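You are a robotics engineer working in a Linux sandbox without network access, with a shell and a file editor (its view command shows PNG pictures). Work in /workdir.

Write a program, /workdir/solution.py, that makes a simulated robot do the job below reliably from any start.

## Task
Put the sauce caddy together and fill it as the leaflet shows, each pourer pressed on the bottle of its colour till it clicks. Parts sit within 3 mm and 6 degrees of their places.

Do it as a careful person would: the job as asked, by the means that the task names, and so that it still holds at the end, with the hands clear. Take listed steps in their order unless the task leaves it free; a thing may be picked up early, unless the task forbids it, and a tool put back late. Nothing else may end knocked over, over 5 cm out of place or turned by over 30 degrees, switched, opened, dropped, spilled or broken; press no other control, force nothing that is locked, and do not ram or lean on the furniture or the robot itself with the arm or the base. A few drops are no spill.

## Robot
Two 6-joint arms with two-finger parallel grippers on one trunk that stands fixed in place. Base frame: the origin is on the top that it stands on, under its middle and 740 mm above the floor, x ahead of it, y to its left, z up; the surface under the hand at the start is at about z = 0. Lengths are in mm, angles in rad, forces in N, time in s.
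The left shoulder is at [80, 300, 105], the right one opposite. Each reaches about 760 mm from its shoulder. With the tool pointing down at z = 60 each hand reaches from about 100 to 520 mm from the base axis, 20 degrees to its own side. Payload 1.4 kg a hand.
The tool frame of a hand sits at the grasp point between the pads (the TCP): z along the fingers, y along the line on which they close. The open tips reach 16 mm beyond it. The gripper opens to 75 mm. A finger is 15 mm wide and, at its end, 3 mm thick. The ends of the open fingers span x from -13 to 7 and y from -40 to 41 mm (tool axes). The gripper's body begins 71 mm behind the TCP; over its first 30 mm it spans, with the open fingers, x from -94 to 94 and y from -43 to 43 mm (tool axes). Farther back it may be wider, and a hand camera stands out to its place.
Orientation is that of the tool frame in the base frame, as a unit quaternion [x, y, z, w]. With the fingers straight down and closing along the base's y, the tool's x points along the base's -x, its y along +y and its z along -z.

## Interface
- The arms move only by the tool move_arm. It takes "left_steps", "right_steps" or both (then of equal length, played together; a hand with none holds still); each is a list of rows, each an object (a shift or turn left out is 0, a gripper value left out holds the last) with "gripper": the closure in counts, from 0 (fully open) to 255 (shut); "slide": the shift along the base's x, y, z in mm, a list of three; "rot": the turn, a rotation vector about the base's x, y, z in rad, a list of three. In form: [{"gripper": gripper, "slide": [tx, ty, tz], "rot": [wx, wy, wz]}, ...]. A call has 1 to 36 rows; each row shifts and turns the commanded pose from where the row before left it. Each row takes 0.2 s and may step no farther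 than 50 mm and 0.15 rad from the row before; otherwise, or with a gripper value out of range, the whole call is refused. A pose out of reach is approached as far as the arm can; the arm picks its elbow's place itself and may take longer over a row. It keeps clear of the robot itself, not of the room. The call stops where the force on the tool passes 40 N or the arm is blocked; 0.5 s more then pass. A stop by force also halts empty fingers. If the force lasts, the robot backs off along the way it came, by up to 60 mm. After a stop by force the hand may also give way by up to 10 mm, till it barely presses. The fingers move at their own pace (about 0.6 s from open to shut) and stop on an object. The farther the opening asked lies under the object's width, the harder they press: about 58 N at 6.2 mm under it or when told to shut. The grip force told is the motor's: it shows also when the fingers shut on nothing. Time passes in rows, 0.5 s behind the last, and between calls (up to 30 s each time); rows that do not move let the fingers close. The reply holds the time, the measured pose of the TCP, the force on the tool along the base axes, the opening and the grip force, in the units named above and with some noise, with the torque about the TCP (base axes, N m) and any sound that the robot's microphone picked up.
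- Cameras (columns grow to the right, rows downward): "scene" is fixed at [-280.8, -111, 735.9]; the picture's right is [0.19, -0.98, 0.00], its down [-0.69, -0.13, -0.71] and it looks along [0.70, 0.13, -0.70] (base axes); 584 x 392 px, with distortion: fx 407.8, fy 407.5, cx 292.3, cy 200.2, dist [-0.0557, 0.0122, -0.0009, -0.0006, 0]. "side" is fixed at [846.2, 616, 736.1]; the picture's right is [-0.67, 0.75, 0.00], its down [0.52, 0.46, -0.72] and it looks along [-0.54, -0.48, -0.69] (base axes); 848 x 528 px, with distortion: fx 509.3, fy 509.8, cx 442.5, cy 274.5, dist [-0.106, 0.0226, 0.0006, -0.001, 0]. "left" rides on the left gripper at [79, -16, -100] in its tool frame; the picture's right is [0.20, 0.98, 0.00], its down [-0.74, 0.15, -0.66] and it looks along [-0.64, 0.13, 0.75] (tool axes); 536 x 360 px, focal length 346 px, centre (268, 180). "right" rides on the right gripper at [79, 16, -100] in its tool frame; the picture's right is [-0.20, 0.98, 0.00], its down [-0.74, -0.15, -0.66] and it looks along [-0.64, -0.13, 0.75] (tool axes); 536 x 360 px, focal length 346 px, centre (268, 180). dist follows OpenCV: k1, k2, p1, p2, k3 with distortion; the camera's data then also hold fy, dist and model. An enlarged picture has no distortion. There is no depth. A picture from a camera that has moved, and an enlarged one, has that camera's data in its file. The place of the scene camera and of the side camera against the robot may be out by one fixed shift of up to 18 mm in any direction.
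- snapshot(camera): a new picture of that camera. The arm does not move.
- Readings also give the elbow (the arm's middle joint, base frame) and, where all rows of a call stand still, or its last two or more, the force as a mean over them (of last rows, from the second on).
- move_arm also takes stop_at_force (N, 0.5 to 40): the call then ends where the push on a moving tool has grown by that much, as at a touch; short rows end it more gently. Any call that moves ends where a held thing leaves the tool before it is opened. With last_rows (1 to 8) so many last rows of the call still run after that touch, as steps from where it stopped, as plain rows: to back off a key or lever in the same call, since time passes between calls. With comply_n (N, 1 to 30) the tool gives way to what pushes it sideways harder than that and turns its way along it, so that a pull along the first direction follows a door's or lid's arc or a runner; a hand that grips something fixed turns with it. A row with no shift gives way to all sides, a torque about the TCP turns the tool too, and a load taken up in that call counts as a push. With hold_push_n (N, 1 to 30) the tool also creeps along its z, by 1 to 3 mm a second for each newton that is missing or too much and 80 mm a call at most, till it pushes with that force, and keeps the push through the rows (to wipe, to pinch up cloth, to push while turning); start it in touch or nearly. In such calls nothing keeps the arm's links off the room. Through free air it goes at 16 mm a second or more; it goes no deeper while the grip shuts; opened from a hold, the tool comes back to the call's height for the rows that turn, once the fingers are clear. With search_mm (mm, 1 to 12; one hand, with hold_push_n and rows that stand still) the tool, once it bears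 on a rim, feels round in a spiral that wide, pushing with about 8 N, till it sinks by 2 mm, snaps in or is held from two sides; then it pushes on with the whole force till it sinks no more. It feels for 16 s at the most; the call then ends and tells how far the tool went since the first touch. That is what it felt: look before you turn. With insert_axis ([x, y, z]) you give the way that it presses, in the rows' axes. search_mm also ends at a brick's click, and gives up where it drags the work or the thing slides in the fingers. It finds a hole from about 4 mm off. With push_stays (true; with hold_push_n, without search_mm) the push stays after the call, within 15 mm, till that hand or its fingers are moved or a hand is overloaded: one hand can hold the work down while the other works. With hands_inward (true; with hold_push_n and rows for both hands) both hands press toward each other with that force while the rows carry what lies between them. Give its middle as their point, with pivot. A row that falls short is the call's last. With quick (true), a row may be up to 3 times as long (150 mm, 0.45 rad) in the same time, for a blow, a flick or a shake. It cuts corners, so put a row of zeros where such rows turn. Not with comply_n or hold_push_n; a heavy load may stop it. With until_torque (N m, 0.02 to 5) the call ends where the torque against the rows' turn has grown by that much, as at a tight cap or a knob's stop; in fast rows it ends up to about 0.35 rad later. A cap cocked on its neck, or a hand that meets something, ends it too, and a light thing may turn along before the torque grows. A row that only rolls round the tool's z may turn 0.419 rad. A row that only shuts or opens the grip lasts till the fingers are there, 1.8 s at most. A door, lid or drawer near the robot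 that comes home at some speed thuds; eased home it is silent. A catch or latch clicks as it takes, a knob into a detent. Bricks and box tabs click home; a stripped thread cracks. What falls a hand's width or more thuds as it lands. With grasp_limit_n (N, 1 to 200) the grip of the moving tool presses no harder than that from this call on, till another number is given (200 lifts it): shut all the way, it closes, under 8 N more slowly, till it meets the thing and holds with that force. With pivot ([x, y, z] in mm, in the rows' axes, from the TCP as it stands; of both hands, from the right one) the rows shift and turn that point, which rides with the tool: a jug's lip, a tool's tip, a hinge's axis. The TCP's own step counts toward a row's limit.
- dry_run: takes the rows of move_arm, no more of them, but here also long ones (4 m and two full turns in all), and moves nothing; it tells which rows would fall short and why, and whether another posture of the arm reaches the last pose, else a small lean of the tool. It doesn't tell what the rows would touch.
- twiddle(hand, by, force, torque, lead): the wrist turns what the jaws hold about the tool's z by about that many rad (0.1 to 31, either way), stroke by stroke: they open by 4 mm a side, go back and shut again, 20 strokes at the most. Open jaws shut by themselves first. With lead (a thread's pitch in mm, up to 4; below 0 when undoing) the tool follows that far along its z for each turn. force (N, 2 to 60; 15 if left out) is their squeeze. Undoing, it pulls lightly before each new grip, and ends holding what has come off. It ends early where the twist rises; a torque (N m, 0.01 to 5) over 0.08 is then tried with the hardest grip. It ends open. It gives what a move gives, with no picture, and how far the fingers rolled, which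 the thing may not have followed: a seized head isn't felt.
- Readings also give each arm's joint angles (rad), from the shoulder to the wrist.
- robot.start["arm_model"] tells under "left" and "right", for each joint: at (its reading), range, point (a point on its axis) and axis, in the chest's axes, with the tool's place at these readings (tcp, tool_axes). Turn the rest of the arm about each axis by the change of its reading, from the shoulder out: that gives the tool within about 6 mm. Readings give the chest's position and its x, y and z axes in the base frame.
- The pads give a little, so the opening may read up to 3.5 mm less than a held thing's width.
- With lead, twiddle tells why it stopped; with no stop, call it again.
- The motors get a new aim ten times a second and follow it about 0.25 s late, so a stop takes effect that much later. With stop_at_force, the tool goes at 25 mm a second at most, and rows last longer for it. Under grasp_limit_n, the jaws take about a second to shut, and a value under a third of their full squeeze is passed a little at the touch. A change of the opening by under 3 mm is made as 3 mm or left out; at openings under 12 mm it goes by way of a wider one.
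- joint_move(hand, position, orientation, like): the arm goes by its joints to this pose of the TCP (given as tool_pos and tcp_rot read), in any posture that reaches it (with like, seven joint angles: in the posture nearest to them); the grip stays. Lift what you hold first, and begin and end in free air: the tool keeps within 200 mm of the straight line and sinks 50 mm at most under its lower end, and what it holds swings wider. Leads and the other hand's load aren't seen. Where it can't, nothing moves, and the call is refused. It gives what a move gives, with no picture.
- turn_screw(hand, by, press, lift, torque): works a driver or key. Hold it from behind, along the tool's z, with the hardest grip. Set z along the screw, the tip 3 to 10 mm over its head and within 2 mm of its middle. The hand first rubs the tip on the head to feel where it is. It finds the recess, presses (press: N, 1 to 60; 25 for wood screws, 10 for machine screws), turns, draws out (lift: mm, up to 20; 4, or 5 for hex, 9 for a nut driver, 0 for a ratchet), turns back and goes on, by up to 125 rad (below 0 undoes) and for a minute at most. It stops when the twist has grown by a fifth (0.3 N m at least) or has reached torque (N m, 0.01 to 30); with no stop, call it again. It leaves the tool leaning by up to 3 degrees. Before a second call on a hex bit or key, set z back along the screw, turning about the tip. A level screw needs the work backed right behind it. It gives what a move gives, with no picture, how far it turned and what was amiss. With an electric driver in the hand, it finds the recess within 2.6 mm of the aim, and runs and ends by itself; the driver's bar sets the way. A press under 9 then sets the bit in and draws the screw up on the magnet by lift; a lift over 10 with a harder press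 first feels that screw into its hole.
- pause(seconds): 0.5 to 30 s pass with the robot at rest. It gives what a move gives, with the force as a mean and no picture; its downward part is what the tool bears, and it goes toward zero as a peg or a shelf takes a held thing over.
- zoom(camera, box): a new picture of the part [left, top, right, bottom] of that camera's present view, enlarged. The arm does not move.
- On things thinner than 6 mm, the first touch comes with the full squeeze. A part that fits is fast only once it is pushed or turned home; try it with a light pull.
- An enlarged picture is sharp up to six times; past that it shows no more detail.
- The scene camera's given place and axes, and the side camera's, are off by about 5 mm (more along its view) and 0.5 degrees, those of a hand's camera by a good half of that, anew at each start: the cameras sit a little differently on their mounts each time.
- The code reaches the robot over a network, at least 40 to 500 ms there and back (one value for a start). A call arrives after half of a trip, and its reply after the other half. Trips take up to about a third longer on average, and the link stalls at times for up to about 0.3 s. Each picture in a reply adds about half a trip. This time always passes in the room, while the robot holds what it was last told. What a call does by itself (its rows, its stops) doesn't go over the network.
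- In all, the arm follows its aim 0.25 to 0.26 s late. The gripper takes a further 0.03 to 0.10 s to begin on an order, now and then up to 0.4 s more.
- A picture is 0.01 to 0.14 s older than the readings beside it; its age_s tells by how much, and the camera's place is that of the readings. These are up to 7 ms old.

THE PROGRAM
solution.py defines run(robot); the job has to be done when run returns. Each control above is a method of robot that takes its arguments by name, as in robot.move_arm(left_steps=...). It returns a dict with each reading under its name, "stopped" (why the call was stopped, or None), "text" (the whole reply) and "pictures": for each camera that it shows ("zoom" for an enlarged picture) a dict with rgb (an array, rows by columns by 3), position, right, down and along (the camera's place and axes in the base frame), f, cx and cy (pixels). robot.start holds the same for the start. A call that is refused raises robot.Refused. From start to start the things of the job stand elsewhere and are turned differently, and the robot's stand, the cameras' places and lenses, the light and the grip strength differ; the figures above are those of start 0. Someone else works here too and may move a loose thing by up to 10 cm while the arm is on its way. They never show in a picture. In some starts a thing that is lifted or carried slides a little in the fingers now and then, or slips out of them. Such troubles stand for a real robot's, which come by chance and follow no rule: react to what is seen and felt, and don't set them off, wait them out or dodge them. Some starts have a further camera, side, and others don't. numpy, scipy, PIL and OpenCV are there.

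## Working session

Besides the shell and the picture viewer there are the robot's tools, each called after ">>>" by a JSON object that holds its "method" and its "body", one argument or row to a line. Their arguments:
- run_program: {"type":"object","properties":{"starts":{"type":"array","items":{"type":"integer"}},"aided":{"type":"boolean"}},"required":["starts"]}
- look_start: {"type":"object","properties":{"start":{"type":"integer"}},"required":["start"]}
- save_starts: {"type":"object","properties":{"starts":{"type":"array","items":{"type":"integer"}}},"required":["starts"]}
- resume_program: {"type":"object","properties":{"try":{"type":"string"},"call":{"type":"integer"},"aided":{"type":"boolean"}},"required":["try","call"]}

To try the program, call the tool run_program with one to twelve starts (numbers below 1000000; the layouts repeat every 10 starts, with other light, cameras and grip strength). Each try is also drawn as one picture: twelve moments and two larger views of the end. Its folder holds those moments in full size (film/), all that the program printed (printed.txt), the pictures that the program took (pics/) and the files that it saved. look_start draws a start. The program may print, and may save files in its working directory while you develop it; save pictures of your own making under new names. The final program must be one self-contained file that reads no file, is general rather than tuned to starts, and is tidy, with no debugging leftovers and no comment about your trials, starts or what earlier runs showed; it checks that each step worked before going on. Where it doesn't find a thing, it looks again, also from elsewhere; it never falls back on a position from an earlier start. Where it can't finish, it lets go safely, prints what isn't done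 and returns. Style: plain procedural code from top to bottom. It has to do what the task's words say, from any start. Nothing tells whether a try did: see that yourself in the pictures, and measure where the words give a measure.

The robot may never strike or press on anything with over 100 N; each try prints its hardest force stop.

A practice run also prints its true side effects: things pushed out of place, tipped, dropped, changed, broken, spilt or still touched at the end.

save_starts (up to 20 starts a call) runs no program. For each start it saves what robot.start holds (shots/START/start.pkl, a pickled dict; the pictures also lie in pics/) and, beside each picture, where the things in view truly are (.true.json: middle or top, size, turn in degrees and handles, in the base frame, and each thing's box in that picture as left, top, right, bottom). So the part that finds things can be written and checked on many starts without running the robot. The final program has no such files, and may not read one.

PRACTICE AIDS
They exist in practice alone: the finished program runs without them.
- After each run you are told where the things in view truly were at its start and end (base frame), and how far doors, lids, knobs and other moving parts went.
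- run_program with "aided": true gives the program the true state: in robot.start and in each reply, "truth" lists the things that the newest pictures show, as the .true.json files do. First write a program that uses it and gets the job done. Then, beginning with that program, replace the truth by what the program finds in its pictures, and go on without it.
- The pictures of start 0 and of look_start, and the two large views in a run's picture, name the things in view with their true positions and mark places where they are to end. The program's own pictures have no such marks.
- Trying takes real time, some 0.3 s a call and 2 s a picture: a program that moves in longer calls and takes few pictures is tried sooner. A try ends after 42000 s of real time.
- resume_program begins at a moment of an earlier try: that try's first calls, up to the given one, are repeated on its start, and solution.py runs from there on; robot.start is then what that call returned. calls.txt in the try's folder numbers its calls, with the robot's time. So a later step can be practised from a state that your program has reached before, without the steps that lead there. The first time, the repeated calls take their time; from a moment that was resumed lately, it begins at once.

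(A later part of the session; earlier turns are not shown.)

```bash
cd /workdir; wc -l src/*.py; cat src/a_head.py src/b_things.py
```

```text
   138 src/a_head.py
   211 src/b_things.py
    81 src/c_arms.py
   180 src/d_belief.py
   109 src/dbg.py
   583 src/e_vision.py
    43 src/extra_body.py
    27 src/extra_drop.py
    15 src/extra_fake.py
    19 src/extra_models.py
    32 src/extra_peck.py
     6 src/extra_probe.py
    31 src/extra_servo.py
    73 src/extra_spill.py
   303 src/f_motion.py
   145 src/g_survey.py
   341 src/h_plan.py
   296 src/i_skills.py
   197 src/z_run.py
  2830 total
"""Put the sauce caddy together and fill it as its leaflet shows.

Lengths are in mm, angles in rad, poses are 4x4 matrices. One Kalman filter holds
where the things are and how the arms and cameras err; it is fed by fitting the
outlines of the things to the pictures. Every grasp and path is planned against it.
"""
from contextlib import contextmanager, suppress
from functools import lru_cache

import cv2
import numpy as np
from scipy.ndimage import map_coordinates, uniform_filter
from scipy.sparse.csgraph import dijkstra
from scipy.spatial.distance import cdist
from scipy.spatial.transform import Rotation

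# ------------------------------------------------------------------ geometry

X, Y, Z = 0, 1, 2


def rot(axis, angle):
    """Poses that turn by the given angles about a coordinate axis."""
    T = np.zeros(np.shape(angle) + (4, 4))
    i, j = (axis + 1) % 3, (axis + 2) % 3
    T[..., axis, axis] = T[..., 3, 3] = 1
    T[..., i, i] = T[..., j, j] = np.cos(angle)
    T[..., j, i] = np.sin(angle)
    T[..., i, j] = -T[..., j, i]
    return T


def shift(x, y, z):
    """Poses that shift by the given lengths."""
    T = np.zeros(np.broadcast(x, y, z).shape + (4, 4)) + np.eye(4)
    T[..., 0, 3], T[..., 1, 3], T[..., 2, 3] = x, y, z
    return T


def inv(T):
    return np.linalg.inv(T)


def length(v):
    return np.sqrt((v * v).sum(-1))


def apply(T, points):
    return points @ np.swapaxes(T[..., :3, :3], -1, -2) + T[..., None, :3, 3]


def from_step(step):
    """The pose for a step: three shifts and a rotation vector."""
    T = shift(step[..., 0], step[..., 1], step[..., 2])
    T[..., :3, :3] = Rotation.from_rotvec(step[..., 3:]).as_matrix()
    return T


def to_step(T):
    return np.concatenate([T[..., :3, 3], Rotation.from_matrix(T[..., :3, :3]).as_rotvec()], -1)


def between(A, B):
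    """The step from pose A to pose B along and about the outer axes."""
    step = to_step(B @ inv(A))
    step[..., :3] = B[..., :3, 3] - A[..., :3, 3]
    return step


def stepped(T, step):
    """A pose after a step along and about the outer axes."""
    moved = from_step(step) @ T
    moved[..., :3, 3] = T[..., :3, 3] + step[..., :3]
    return moved


def glide(A, B, count):
    """Poses on the straight way from A to B, both included."""
    return stepped(A, np.linspace(0, 1, count)[:, None] * between(A, B))


def heading(T):
    return np.arctan2(T[..., 1, 0] - T[..., 0, 1], T[..., 0, 0] + T[..., 1, 1])


def lean(T):
    return np.arccos(np.clip(T[..., 2, 2], -1, 1))


def upright(T, z=0.0):
    return shift(T[0, 3], T[1, 3], z) @ rot(Z, heading(T))


def pointing(azimuth, tilt):
    """A tool with a level closing line, its fingers tilted from straight down towards the azimuth."""
    return rot(Z, azimuth) @ rot(Y, np.pi - tilt)


def grid(*ranges):
    return np.stack(np.meshgrid(*ranges, indexing="ij"), -1).reshape(-1, len(ranges)).astype(float)


def sigmas(mm, degrees):
    return np.r_[np.broadcast_to(mm, 3), np.radians(np.broadcast_to(degrees, 3))]


def box(low, high, frame=np.eye(4)):
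    """A solid is (pose, half sizes, whether it is round)."""
    low, high = np.array(low, float), np.array(high, float)
    return frame @ shift(*(low + high) / 2), abs(high - low) / 2, False


def cylinder(radius, bottom, top, frame=np.eye(4)):
    return frame @ shift(0, 0, (bottom + top) / 2), np.array([radius, radius, (top - bottom) / 2]), True


def distance(points, solid):
    frame, half, is_round = solid
    p = (points - frame[:3, 3]) @ frame[:3, :3]
    d = np.stack([length(p[:, :2]), abs(p[:, 2])], 1) - half[1:] if is_round else abs(p) - half
    return length(np.maximum(d, 0)) + np.minimum(d.max(1), 0)


def shadowed(points, eye, solid):
    """Which points the solid hides from the eye."""
    frame, half, is_round = solid
    half = half - 0.3
    p = (points - frame[:3, 3]) @ frame[:3, :3]
    ray = (eye - points) @ frame[:3, :3] + 1e-9
    enter, leave = (-np.sign(ray) * half - p) / ray, (np.sign(ray) * half - p) / ray
    if is_round:
        square = length(ray[:, :2]) ** 2
        middle = -(p * ray)[:, :2].sum(1) / square
        chord = np.sqrt(np.maximum(middle ** 2 - (length(p[:, :2]) ** 2 - half[0] ** 2) / square, 0))
        enter[:, 0], leave[:, 0] = middle - chord, middle + chord
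    return np.minimum(leave.min(1), 1) > np.maximum(enter.max(1), 0)


# ------------------------------------------------------------------ the things

# Hues as (log red/green, log blue/green) against the grey of the table.
HUES = {"red": (1.0, -0.08), "blue": (-0.38, 0.47), "yellow": (0.26, -1.12), "green": (-0.44, -0.34),
        "bamboo": (0.25, -0.58), "pine": (0.165, -0.32), "walnut": (0.36, -0.2)}
ELEVATIONS = np.linspace(-1.4, 1.4, 11)


def along(lines, spacing):
    """Points along straight lines, and the direction of the line at each."""
    points, directions = [], []
    for a, b in np.array(lines, float):
        count = max(1, int(length(b - a) / spacing))
        points.append(a + (np.arange(count)[:, None] + 0.5) / count * (b - a))
        directions.append(np.tile((b - a) / length(b - a), (count, 1)))
    return np.vstack(points), np.vstack(directions)


def prism(corners, front, back):
    """The edges of a polygon in x and z, drawn out along y."""
    lines = []
    for (x0, z0), (x1, z1) in zip(corners, corners[1:] + corners[:1]):
        lines += [((x0, y, z0), (x1, y, z1)) for y in (front, back)] + [((x0, front, z0), (x0, back, z0))]
    return lines


def rectangle(half, bottom, top):
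    return [(-half, bottom), (half, bottom), (half, top), (-half, top)]


def mirrored(corners):
    return corners + [(-x, z) for x, z in reversed(corners)]


def angular_model(colour, lines, solids, skin, grasps, grip, turns):
    return dict(colour=colour, edges=along(lines, 3), solids=solids, skin=skin, paint=skin,
                grasps=np.array(grasps), grip=grip, turns=rot(Z, np.arange(turns) * 2 * np.pi / turns))


def round_model(colour, profile, rims, tiers, grasp_height, grip, painted=np.inf):
    """A thing that is round about z: its profile (radius, z), and which corners of that show as rims.

    By its grasps it can be set in its place; its holds are for picking it up however it lies.
    """
    angle, (radius, _, shoulder) = np.arange(8) * np.pi / 4, tiers[0]
    skin = np.vstack([np.c_[r * np.cos(angle), r * np.sin(angle), np.full(8, z)]
                      for r, bottom, top in tiers for z in np.linspace(bottom, top, int((top - bottom) / 20) + 2)])
    grasps = shift(0, 0, grasp_height) @ pointing(0, np.radians(np.arange(-40, 61, 10)))
    height, tilt = grid(np.arange(8, shoulder - 7, 15), range(-165, 181, 15)).T
    holds = shift(0, 0, height) @ pointing(0, np.radians(tilt)) @ shift(0, 0, radius - 25)
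    return dict(colour=colour, profile=np.array(profile, float), rims=rims, solids=[cylinder(*tier) for tier in tiers],
                skin=skin, paint=skin[skin[:, 2] < painted], grasps=grasps, grip=grip, holds=holds,
                turns=rot(Z, np.arange(36) * np.pi / 18))


def board_model(outlines, solids, skin, places, across):
    """A board is grasped by its faces at places (x, z, least tilt, most tilt).

    It can also be held so upside down, or, lying flat, by its edges at the given x.
    """
    grasps = [shift(x, 0, z) @ pointing(0, np.radians(tilt))
              for x, z, least, most in places for tilt in range(least, most + 1, 5)]
    x, side, tilt = grid(across, (-1, 1), np.radians(range(-30, 31, 10))).T
    by_edges = shift(x, 1 - 16 * np.cos(tilt) - 7 * abs(np.sin(tilt)), 20.4) @ rot(X, np.pi / 2) @ pointing(0, tilt)
    holds = [grasps, shift(0, 0, skin[:, 2].max()) @ rot(X, np.pi) @ grasps, by_edges @ rot(Z, (side > 0) * np.pi)]
    lines = [line for corners in outlines for line in prism(corners, -3, 3)]
    return dict(angular_model("walnut", lines, solids, skin, grasps, 6, 2), holds=np.concatenate(holds))


def caddy_model():
    lines = prism(rectangle(93.7, 0.7, 46), -64.25, 64.25)
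    solids, grasps = [box((-93.5, -64.25, 0), (93.5, 64.25, 6))], []
    for s in (-1, 1):
        lines += [((a, 56.2 * s, 46), (b, 56.2 * s, 46)) for a, b in ((-84, -35), (-24, 24), (35, 84))]
        lines += [((85.7 * s, a, 46), (85.7 * s, b, 46)) for a, b in ((-55, -5), (5, 55))]
        solids += [box((-93.5, 56.2 * s, 0), (93.5, 64.25 * s, 46)), box((85.7 * s, -64.25, 0), (93.5 * s, 64.25, 46))]
        for wall in (shift(0, 60.2 * s, 38), shift(89.5 * s, 0, 38) @ rot(Z, np.pi / 2)):
            grasps += [wall @ pointing(way, np.radians(tilt)) for way in (0, np.pi) for tilt in range(-30, 41, 10)]
    skin = grid(np.linspace(-93.5, 93.5, 11), np.linspace(-64.25, 64.25, 8), (0, 23, 46))
    skin = skin[(abs(skin[:, :2]) > (93, 64)).any(1)]
    return angular_model("bamboo", lines, solids, skin, grasps, 8, 1)


def holder_model():
    lines, solids, grasps = prism(rectangle(60, 0.4, 4.8), -75, 75), [box((-60, -75, 0), (60, 75, 5))], []
    for s, y in grid((-1, 1), (-60, 0, 60)):
        for side in (-1, 1):
            lines += prism([(44 * s, 5), (56 * s, 5), (56 * s, 17), (44 * s, 17)], y + 3.7 * side, y + 9 * side)
            solids.append(box((44 * s, y + 3.7 * side, 5), (56 * s, y + 9 * side, 17)))
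        grasps += [shift(56 * s, y, 24) @ pointing((s > 0) * np.pi, np.radians(tilt)) for tilt in range(20, 51, 5)]
    skin = grid(np.linspace(-60, 60, 7), np.linspace(-75, 75, 9), [5])
    return angular_model("pine", lines, solids, skin, grasps, 18, 1)


def divider_model():
    outlines = [mirrored([(59, 0.9), (59, 39.9), (4, 39.9), (4, 20.2)])]
    solids = [box((-59, -3, 0), (59, 3, 20)), box((-59, -3, 0), (-4, 3, 40)), box((4, -3, 0), (59, 3, 40))]
    skin = grid(np.linspace(-59, 59, 9), (-3, 3), (0, 20, 40))
    places = [(-42, 35, 0, 55), (-22, 33, -20, 55), (20, 33, -20, 20)]
    return board_model(outlines, solids, skin, places, (-42, -20, 20, 42))


def handle_model():
    corners = [(25.5, 0.9), (25.5, 19.7), (33.6, 19.7), (33.6, 0.9), (88.5, 0.9), (88.5, 39.6), (45, 39.6), (45, 150)]
    solids = [box((-25.5, -3, 0), (25.5, 3, 20)), box((-88, -3, 20), (88, 3, 40)), box((-45, -3, 20), (45, 3, 110)),
              box((-45, -3, 136), (45, 3, 150))]
    for s in (-1, 1):
        solids += [box((33.5 * s, -3, 0), (88 * s, 3, 40)), box((33 * s, -3, 100), (45 * s, 3, 150))]
    skin = np.vstack([grid(np.linspace(-88, 88, 11), (-3, 3), (0, 20, 40)),
                      grid(np.linspace(-45, 45, 6), (-3, 3), (60, 80, 100, 150)), grid((-45, 45), (-3, 3), [125])])
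    places = [(-37, 65, 55, 65), (-37, 80, 40, 70), (-37, 95, 15, 80), (0, 143, -20, 60)]
    return board_model([mirrored(corners), rectangle(33.2, 110, 135.7)], solids, skin, places, (-64, 64))


def leaflet_model():
    """The leaflet leans back from its front edge, with the wall right behind it. It has two rows of four drawings."""
    face = shift(0, -96, 0) @ rot(X, -np.pi / 6)
    solids = [box((-210, 0, 0), (210, 60, 306), face), box((-210, -70, 0), (210, 96, 30)),
              box((-3000, 92, 0), (3000, 200, 900))]
    corners = apply(face, np.array([(x, 0, z) for x, z in rectangle(210, 0, 306)], float))
    drawings = (grid((-152, -51, 51, 152), [0], (58, 188))[:, None] + grid((-22, 0, 22), [0], (-12, 8))).reshape(-1, 3)
    paper = np.vstack([grid((-204, -101, 0, 101, 204), [0], (20, 100, 150, 228)),
                       grid(range(-180, 181, 60), [0], (8, 143)), grid((40, 110, 180), [0], [290])])
    round_it = np.vstack([grid((-235, 235), [0], (20, 80, 140, 200)), grid(range(-180, 181, 60), [0], [-25])])
    marks = [apply(face, points) for points in (drawings, paper, round_it)]
    lines = list(zip(corners, np.roll(corners, 1, 0)))
    return dict(angular_model("white", lines, solids, marks[1], [], 0, 1), marks=marks)


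SAUCES = ("red", "blue", "yellow")
BOARDS = ["first divider", "second divider", "handle board"]
BOTTLES = [colour + " bottle" for colour in SAUCES]
POURERS = [colour + " pourer" for colour in SAUCES]
POTS = ["chilli pot", "pepper shaker", "toothpick pot"]
MODELS = {
    "leaflet": leaflet_model(), "caddy": caddy_model(), "holder": holder_model(),
    "first divider": divider_model(), "second divider": divider_model(), "handle board": handle_model(),
    "chilli pot": round_model(
        "white", [(20, 0), (22, 2), (22.1, 58.4), (22.5, 58.5), (22.5, 62.5),
                  (5, 69), (6.6, 72.9), (6.6, 76.8), (5, 78)],
        [1, 4, 7], [(22, 0, 62.5), (13, 62, 66), (6, 66, 78)], 60, 44),
    "pepper shaker": round_model(
        "black", [(20, 0), (21.9, 1.8), (21.9, 66.5), (21.2, 67), (21.2, 72.5), (20.2, 74.3), (17, 76.5), (8, 78.5)],
        [1, 2], [(22, 0, 66), (21, 65, 73), (17, 73, 76.5)], 60, 44, 60),
    "toothpick pot": round_model(
        "green", [(20, 0), (22, 1.8), (21.8, 60.2), (21.6, 60.3), (21.5, 68.7), (19.5, 70.5), (2.75, 70.5)],
        [1, 2, 6], [(21.7, 0, 68), (20, 68, 70)], 60, 44, 60),
}
for sauce in SAUCES:
    MODELS[sauce + " bottle"] = round_model(
        sauce, [(20, 0), (21.9, 2), (21.9, 66.7), (9.9, 88.8), (10, 102.5), (8.5, 104.2), (6.75, 104.2)],
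        [1, 4, 6], [(22, 0, 67), (18, 67, 74), (14, 74, 81), (10, 81, 102.5)], 64, 44)
    MODELS[sauce + " pourer"] = round_model(
        sauce, [(14, 0), (14.5, 0.3), (14.55, 15.8), (13, 16.9), (5.9, 16.9), (3.5, 30.2), (2, 30.2)],
        [1, 2, 6], [(14.5, 0, 16), (3.7, 16, 30)], 19, 29)

# Where the boards stand in their holder, and where the leaflet puts each part: (on what, pose).
# The caddy's label is on its -y side.
IN_HOLDER = dict(zip(BOARDS, shift(0, (-60, 0, 60), 5)))
SLOTS = shift((-29.5, 29.5), 0, 6) @ rot(Z, np.pi / 2)
PLACES = {"first divider": ("caddy", SLOTS[0]), "second divider": ("caddy", SLOTS[1]),
          "handle board": ("caddy", shift(0, 0, 6))}
PLACES.update({name: ("caddy", shift(x, 29.5, 6)) for name, x in zip(BOTTLES, (-59, 0, 59))})
PLACES.update({name: (bottle, shift(0, 0, 91.5)) for name, bottle in zip(POURERS, BOTTLES)})
PLACES.update({name: ("caddy", shift(x, -29.5, 6)) for name, x in zip(POTS, (-59, 0, 59))})


def outline(name, eye):
    """Points on the lines that a thing shows to an eye in its own frame, and their directions."""
    model = MODELS[name]
    if "edges" in model:
        return model["edges"]
    lines, bearing, profile = [], np.arctan2(eye[1], eye[0]), model["profile"]
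    radius, height = profile[:-1].T
    flare, rise = np.diff(profile, axis=0).T
    # A stretch of the profile faces the eye where the cosine of the angle from the bearing is above its graze.
    grazes = (radius + flare * (eye[2] - height) / np.maximum(rise, 1e-6)) / length(eye[:2])
    for k, graze in enumerate(grazes):
        if rise[k] > 4 and abs(graze) < 1:
            for a in bearing + np.arccos(graze) * np.array([-1, 1]):
                lines.append([(r * np.cos(a), r * np.sin(a), z) for r, z in profile[k:k + 2]])
        r, z = profile[k + 1]
        angle = np.linspace(0, 2 * np.pi, int(2.5 * r) + 12)
        rim = np.c_[r * np.cos(bearing + angle), r * np.sin(bearing + angle), np.full(len(angle), z)]
        facing = np.cos((angle[1:] + angle[:-1]) / 2)[:, None] > grazes[k:k + 2]
        shown = facing.any(1) if k + 1 in model["rims"] else facing[:, -1] & ~facing[:, 0]
        lines += list(zip(rim[:-1][shown], rim[1:][shown]))
    return along(lines, 2)


@lru_cache(maxsize=None)
def contours(name):
    """For each of the elevations, 60 points of a thing's outline as seen from there, and their directions."""
    views = [outline(name, 300 * np.array([np.cos(elevation), 0, np.sin(elevation)])) for elevation in ELEVATIONS]
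    return np.array([[part[np.linspace(0, len(part) - 1, 60).astype(int)] for part in view] for view in views])


@lru_cache(maxsize=None)
def shell(name):
    """Points spread just under the coloured surface of a thing."""
    model = MODELS[name]
    points = grid(*[np.arange(low + 1.5, high, 3) for low, high in zip(model["paint"].min(0), model["paint"].max(0))])
    depth = -np.min([distance(points, solid) for solid in model["solids"]], 0)
    return chance.permutation(points[(depth > 1) & (depth < 5)])[:80]


def width_at(name, grasp):
    """How wide a thing is between the fingers."""
    return 39 if name in BOARDS and abs(grasp[2, 1]) > 0.5 else MODELS[name]["grip"]
```

```bash
cd /workdir; cat src/c_arms.py src/d_belief.py
```

```text
# ------------------------------------------------------------------ the arms

SIDE = {"left": 1.0, "right": -1.0}
OTHER = {"left": "right", "right": "left"}
LOWEST = np.array([-2.583, -1.536, 0.035, -1.536, 0.035, -2.059])
HIGHEST = np.array([3.019, 2.059, 3.054, 1.536, 3.107, 2.059])
UPPER_ARM, FOREARM, WRIST, TOOL = shift(0, 0, 264), shift(-60, 0, 245), shift(0, 0, 74.1), shift(44.2, 0, 166.1)
PARKED = {"left": np.array([-0.4, -0.5, 1.3, 1.0, 1.57, 0]), "right": np.array([0.15, -0.5, 1.2, 1.1, 1.57, 0])}

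# Balls (x, y, z, radius) that cover the upper arm, the forearm and the wrist.
LINK_BALLS = [np.array([[0, 0, z, 44] for z in (60, 110, 160, 210)] + [[0, 0, 264, 60]], float),
              np.array([[-68, 0, 22, 56], [-60, 0, 245, 46]] + [[-60, 0, z, 40] for z in (65, 110, 155, 200)], float),
              np.array([[0, 0, 37, 38], [0, 0, 74, 38], [-32, 0, 74, 36], [-62, 0, 74, 38]], float)]
# The stand is the camera's post and the arms' feet. The robot keeps its arms from the feet as if these were larger.
STAND = [cylinder(50, 0, 90), cylinder(24, 0, 620, shift(0, 0, 64) @ rot(Y, -0.303)),
         cylinder(75, 640, 780, shift(-150, 0, 0))]
FEET = []
for mounting in shift(65, (300, -300), 0):
    STAND += [box((-43, -102, 0), (33, 102, 20), mounting), cylinder(50, 0, 140, mounting)]
    FEET += [box((-43, -105, 0), (33, 105, 50), mounting), cylinder(60, 0, 120, mounting)]


def hand_balls(hand, opening):
    """Balls that cover the fingers, the gripper's body and its camera, in the tool frame."""
    balls = []
    for z in (14, 8, 1, -7, -16, -26, -37, -49, -61):
        r = np.interp(-z, (-16, 0, 20, 40, 60), (1.6, 3, 5.5, 9, 13))
        heel = np.interp(-z, (-16, 0, 20, 40, 55, 62), (-6, -20, -37, -57, -80, -97)) + r
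        for x in np.linspace(7 - r, heel, int((7 - r - heel) / max(9, 1.6 * r)) + 2):
            balls += [[x, s * (opening / 2 + r), z, r] for s in (-1, 1)]
    balls += [[x, y, -83, 13] for x in (-84, -64, -44, -24, -6) for y in (-33, -11, 11, 33)]
    balls += [[-44, 0, -108, 31], [-44, 0, -132, 31], [-80, 0, -102, 16], [86, -18 * SIDE[hand], -108, 19]]
    return np.array(balls + [[x, -0.2 * SIDE[hand] * x, -108, 8] for x in (-5, 10, 25, 40, 55, 68)])


def link_poses(hand, q):
    """Upper arm, forearm, wrist and tool at the joint angles q."""
    s = SIDE[hand]
    upper = shift(60, 300 * s, 105) @ rot(Z, -s * q[..., 0]) @ shift(20, 0, 0) @ rot(Y, q[..., 1])
    fore = upper @ UPPER_ARM @ rot(Y, q[..., 2])
    wrist = fore @ FOREARM @ rot(Y, q[..., 3])
    return upper, fore, wrist, wrist @ WRIST @ rot(X, -s * (q[..., 4] - np.pi / 2)) @ rot(Z, -s * q[..., 5]) @ TOOL


def tool_at(hand, q):
    return link_poses(hand, q)[3]


def angles_for(hand, T):
    """The joint angles that put the tool at T, and the mm of reach left over."""
    s, upper, fore = SIDE[hand], UPPER_ARM[2, 3], length(FOREARM[:3, 3])
    centre = (T @ inv(TOOL))[..., :3, 3] - (60, 300 * s, 105)
    bearing = np.arctan2(centre[..., 1], centre[..., 0])
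    M = rot(Z, -bearing) @ T
    pitch = np.arctan2(M[..., 0, 2], M[..., 2, 2]) % (2 * np.pi)
    out = length(centre[..., :2]) - 20 - WRIST[2, 3] * np.sin(pitch)
    up = centre[..., 2] - WRIST[2, 3] * np.cos(pitch)
    bend = np.arccos(np.clip((out ** 2 + up ** 2 - upper ** 2 - fore ** 2) / (2 * upper * fore), -1, 1))
    shoulder = np.arctan2(out, up) - np.arctan2(fore * np.sin(bend), upper + fore * np.cos(bend))
    elbow = bend + np.arctan2(-FOREARM[0, 3], FOREARM[2, 3])
    q = [-s * bearing, shoulder, elbow, pitch - shoulder - elbow,
         np.pi / 2 + s * np.arcsin(np.clip(M[..., 1, 2], -1, 1)), -s * np.arctan2(M[..., 1, 0], M[..., 1, 1])]
    return np.stack(q, -1), upper + fore - np.hypot(out, up)


def joint_loads(hand, q):
    """The torques (N m) that the arm's weight puts on its joints."""
    upper, fore, wrist, tool = link_poses(hand, q)
    centre = (wrist @ WRIST)[:3, 3]
    joints = [(upper[:3, 1], upper[:3, 3]), (fore[:3, 1], fore[:3, 3]), (wrist[:3, 1], wrist[:3, 3]),
              (-SIDE[hand] * wrist[:3, 0], centre), (-SIDE[hand] * tool[:3, 2], centre)]
    places = np.array([upper @ (0, 0, 132, 1), fore @ (-54, 0, 121, 1),
                       wrist @ (0, 0, 64, 1), tool @ (-44, 0, -100, 1)])[:, :3]
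    weights = np.array([14.4, 9.6, 8.5, 6.9]) / 1000
    loads = [0.0]
    for j, (axis, point) in enumerate(joints):
        lever = weights[min(j, 3):] @ (places[min(j, 3):] - point)
        loads.append(axis[1] * lever[0] - axis[0] * lever[1])
    return np.array(loads)


# ------------------------------------------------------------------ what is believed

rig = {}      # the robot, its last reply, its cameras' data and the pictures worth keeping
arms = {}     # for each hand: its posture as read, its commanded pose, its opening and what it holds
belief = {}   # the filter's state: a pose or six joint values under each key
rests_on = {}  # for each thing: the thing or hand that carries it, or None for the table

# How far each error of an arm may go, in degrees for each joint: a fixed offset, a sag for each N m,
# a backlash, and what is left, which changes as the arm moves.
JOINT_ERRORS = {"offset": 2.5, "sag": (0, 0.15, 0.35, 0.5, 1, 1), "backlash": 0.15, "slack": 0.08}
KEYS = ["stand", "scene", "side"] + list(MODELS) + [(h, e) for h in SIDE for e in ("mount", "eye", *JOINT_ERRORS)]
SPAN = {key: slice(6 * i, 6 * i + 6) for i, key in enumerate(KEYS)}
covariance = np.zeros((6 * len(KEYS), 6 * len(KEYS)))
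first_belief, first_doubts = {}, np.zeros(len(covariance))  # what was believed before any fit
NOWHERE = shift(0, 0, -5000)
chance = np.random.default_rng(0)


def believe(key, value, sigma):
    """Begin anew with one part of the state."""
    belief[key] = first_belief[key] = value
    first_doubts[SPAN[key]] = sigma
    covariance[SPAN[key], :] = covariance[:, SPAN[key]] = 0
    doubt(key, sigma)



def doubt(key, sigma, frame=np.eye(4)):
    """Add to the uncertainty of one part of the state, along and about the axes of a frame."""
    steps = to_step(frame @ from_step(np.diag(sigma)) @ inv(frame))
    covariance[SPAN[key], SPAN[key]] += steps.T @ steps


def doubt_the_rig():
    """How uncertain the arms and cameras are before any picture."""
    believe("stand", np.eye(4), sigmas(5, 1))
    for camera in ("scene", "side"):
        believe(camera, np.eye(4), sigmas((10, 10, 13), 0.5))
    for hand in SIDE:
        believe((hand, "mount"), np.eye(4), sigmas(0.7, 0.2))
        believe((hand, "eye"), np.eye(4), sigmas((2.2, 2.2, 5), 0.35))
        for error, size in JOINT_ERRORS.items():
            believe((hand, error), np.zeros(6), np.radians(size) * np.ones(6))


def remember():
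    return dict(belief), dict(rests_on), covariance.copy()


def recall(state):
    belief.update(state[0])
    rests_on.update(state[1])
    covariance[:] = state[2]


def put(name, carrier, pose, sigma):
    rests_on[name] = carrier
    believe(name, pose, sigma)


def lose(name):
    """A thing that is not found counts as far below the table, out of everything's way."""
    rig["last seen"][name] = pose_of(name)
    put(name, None, NOWHERE, np.zeros(6))


def is_lost(name):
    return pose_of(name)[2, 3] < NOWHERE[2, 3] / 2


def nudged(value, step):
    return value + step if value.ndim == 1 else value @ from_step(step)


def base_of(hand):
    foot = shift(60, 300 * SIDE[hand], 0)
    return belief["stand"] @ foot @ belief[hand, "mount"] @ inv(foot)


def posture_of(hand, q, swing):
    """Joint readings, with the load on each joint and the side of its backlash that it lies on."""
    loads = joint_loads(hand, q)
    return dict(q=q, loads=loads, sides=np.r_[swing, np.tanh(loads[1:] / 0.05)])


def true_angles(hand, posture):
    return (posture["q"] + belief[hand, "offset"] + belief[hand, "slack"]
            + belief[hand, "sag"] * posture["loads"] + belief[hand, "backlash"] * posture["sides"])


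def reading_for(hand, angles):
    """What the joints read when they truly stand at these angles."""
    return 2 * angles - true_angles(hand, posture_of(hand, angles, 0))


def pose_of(name, postures=None):
    """Where a thing, a hand or (None) the table truly is."""
    if name is None:
        return np.eye(4)
    if name in SIDE:
        return base_of(name) @ tool_at(name, true_angles(name, (postures or arms)[name]))
    return pose_of(rests_on[name], postures) @ belief[name]


def keys_of(name):
    """The parts of the state that the pose of a thing, a hand or the table depends on."""
    if name in SIDE:
        return ["stand"] + [(name, error) for error in ("mount", *JOINT_ERRORS)]
    return [name] + keys_of(rests_on[name]) if name else []


def camera_pose(picture):
    camera = picture["camera"]
    seat = pose_of(camera, picture["arms"]) @ rig["eyes"][camera] if camera in SIDE else rig["eyes"][camera]
    return seat @ belief[(camera, "eye") if camera in SIDE else camera]


def seen_from(picture, name):
    return inv(camera_pose(picture)) @ pose_of(name, picture["arms"])


def sensitivity(picture, name):
    """How the pose of a thing against a camera changes with the state."""
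    camera = picture["camera"]
    keys = keys_of(name) + (keys_of(camera) + [(camera, "eye")] if camera in SIDE else [camera])
    slope, back = np.zeros((6, len(covariance))), inv(seen_from(picture, name))
    for key in dict.fromkeys(keys):
        value, poses = belief[key], []
        for step in 1e-5 * np.eye(6):
            belief[key] = nudged(value, step)
            poses.append(seen_from(picture, name))
        belief[key] = value
        slope[:, SPAN[key]] = to_step(back @ np.array(poses)).T / 1e-5
    return slope


def age_slack(hand, q):
    """Forget the leftover error of an arm, the more the farther it has moved since it was last seen."""
    keep, key = np.exp(-length(q - arms[hand]["seen at"]) / 0.4), (hand, "slack")
    arms[hand]["seen at"] = q
    belief[key] = keep * belief[key]
    covariance[SPAN[key], :] *= keep
    covariance[:, SPAN[key]] *= keep
    doubt(key, np.full(6, np.radians(JOINT_ERRORS["slack"]) * np.sqrt(1 - keep ** 2)))


def absorb(slope, miss, weight):
    """One Kalman update; the weight is the inverse covariance of the miss."""
    gain = covariance @ slope.T @ weight
    step = gain @ miss
    covariance[:] -= gain @ slope @ covariance
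    covariance[:] = (covariance + covariance.T) / 2
    for key in belief:
        belief[key] = nudged(belief[key], step[SPAN[key]])


def carried_by(name):
    """The things that a thing or hand carries, also by way of others."""
    return [other for other in rests_on if name in keys_of(rests_on[other]) or (name, "mount") in keys_of(other)]


def held_by(hand):
    return next((name for name in rests_on if rests_on[name] == hand), None)


def solids_of(names, postures=None):
    solids = []
    for name in names:
        pose = pose_of(name, postures)
        solids += [(pose @ frame, half, is_round) for frame, half, is_round in MODELS[name]["solids"]]
    return solids


def arm_balls(hand, angles, tool_balls):
    """The centres and radii of the balls that cover an arm at these true angles."""
    sets = LINK_BALLS + [tool_balls]
    centres = [apply(base_of(hand) @ pose, balls[:, :3]) for pose, balls in zip(link_poses(hand, angles), sets)]
    return np.concatenate(centres, -2), np.concatenate([balls[:, 3] for balls in sets])
```

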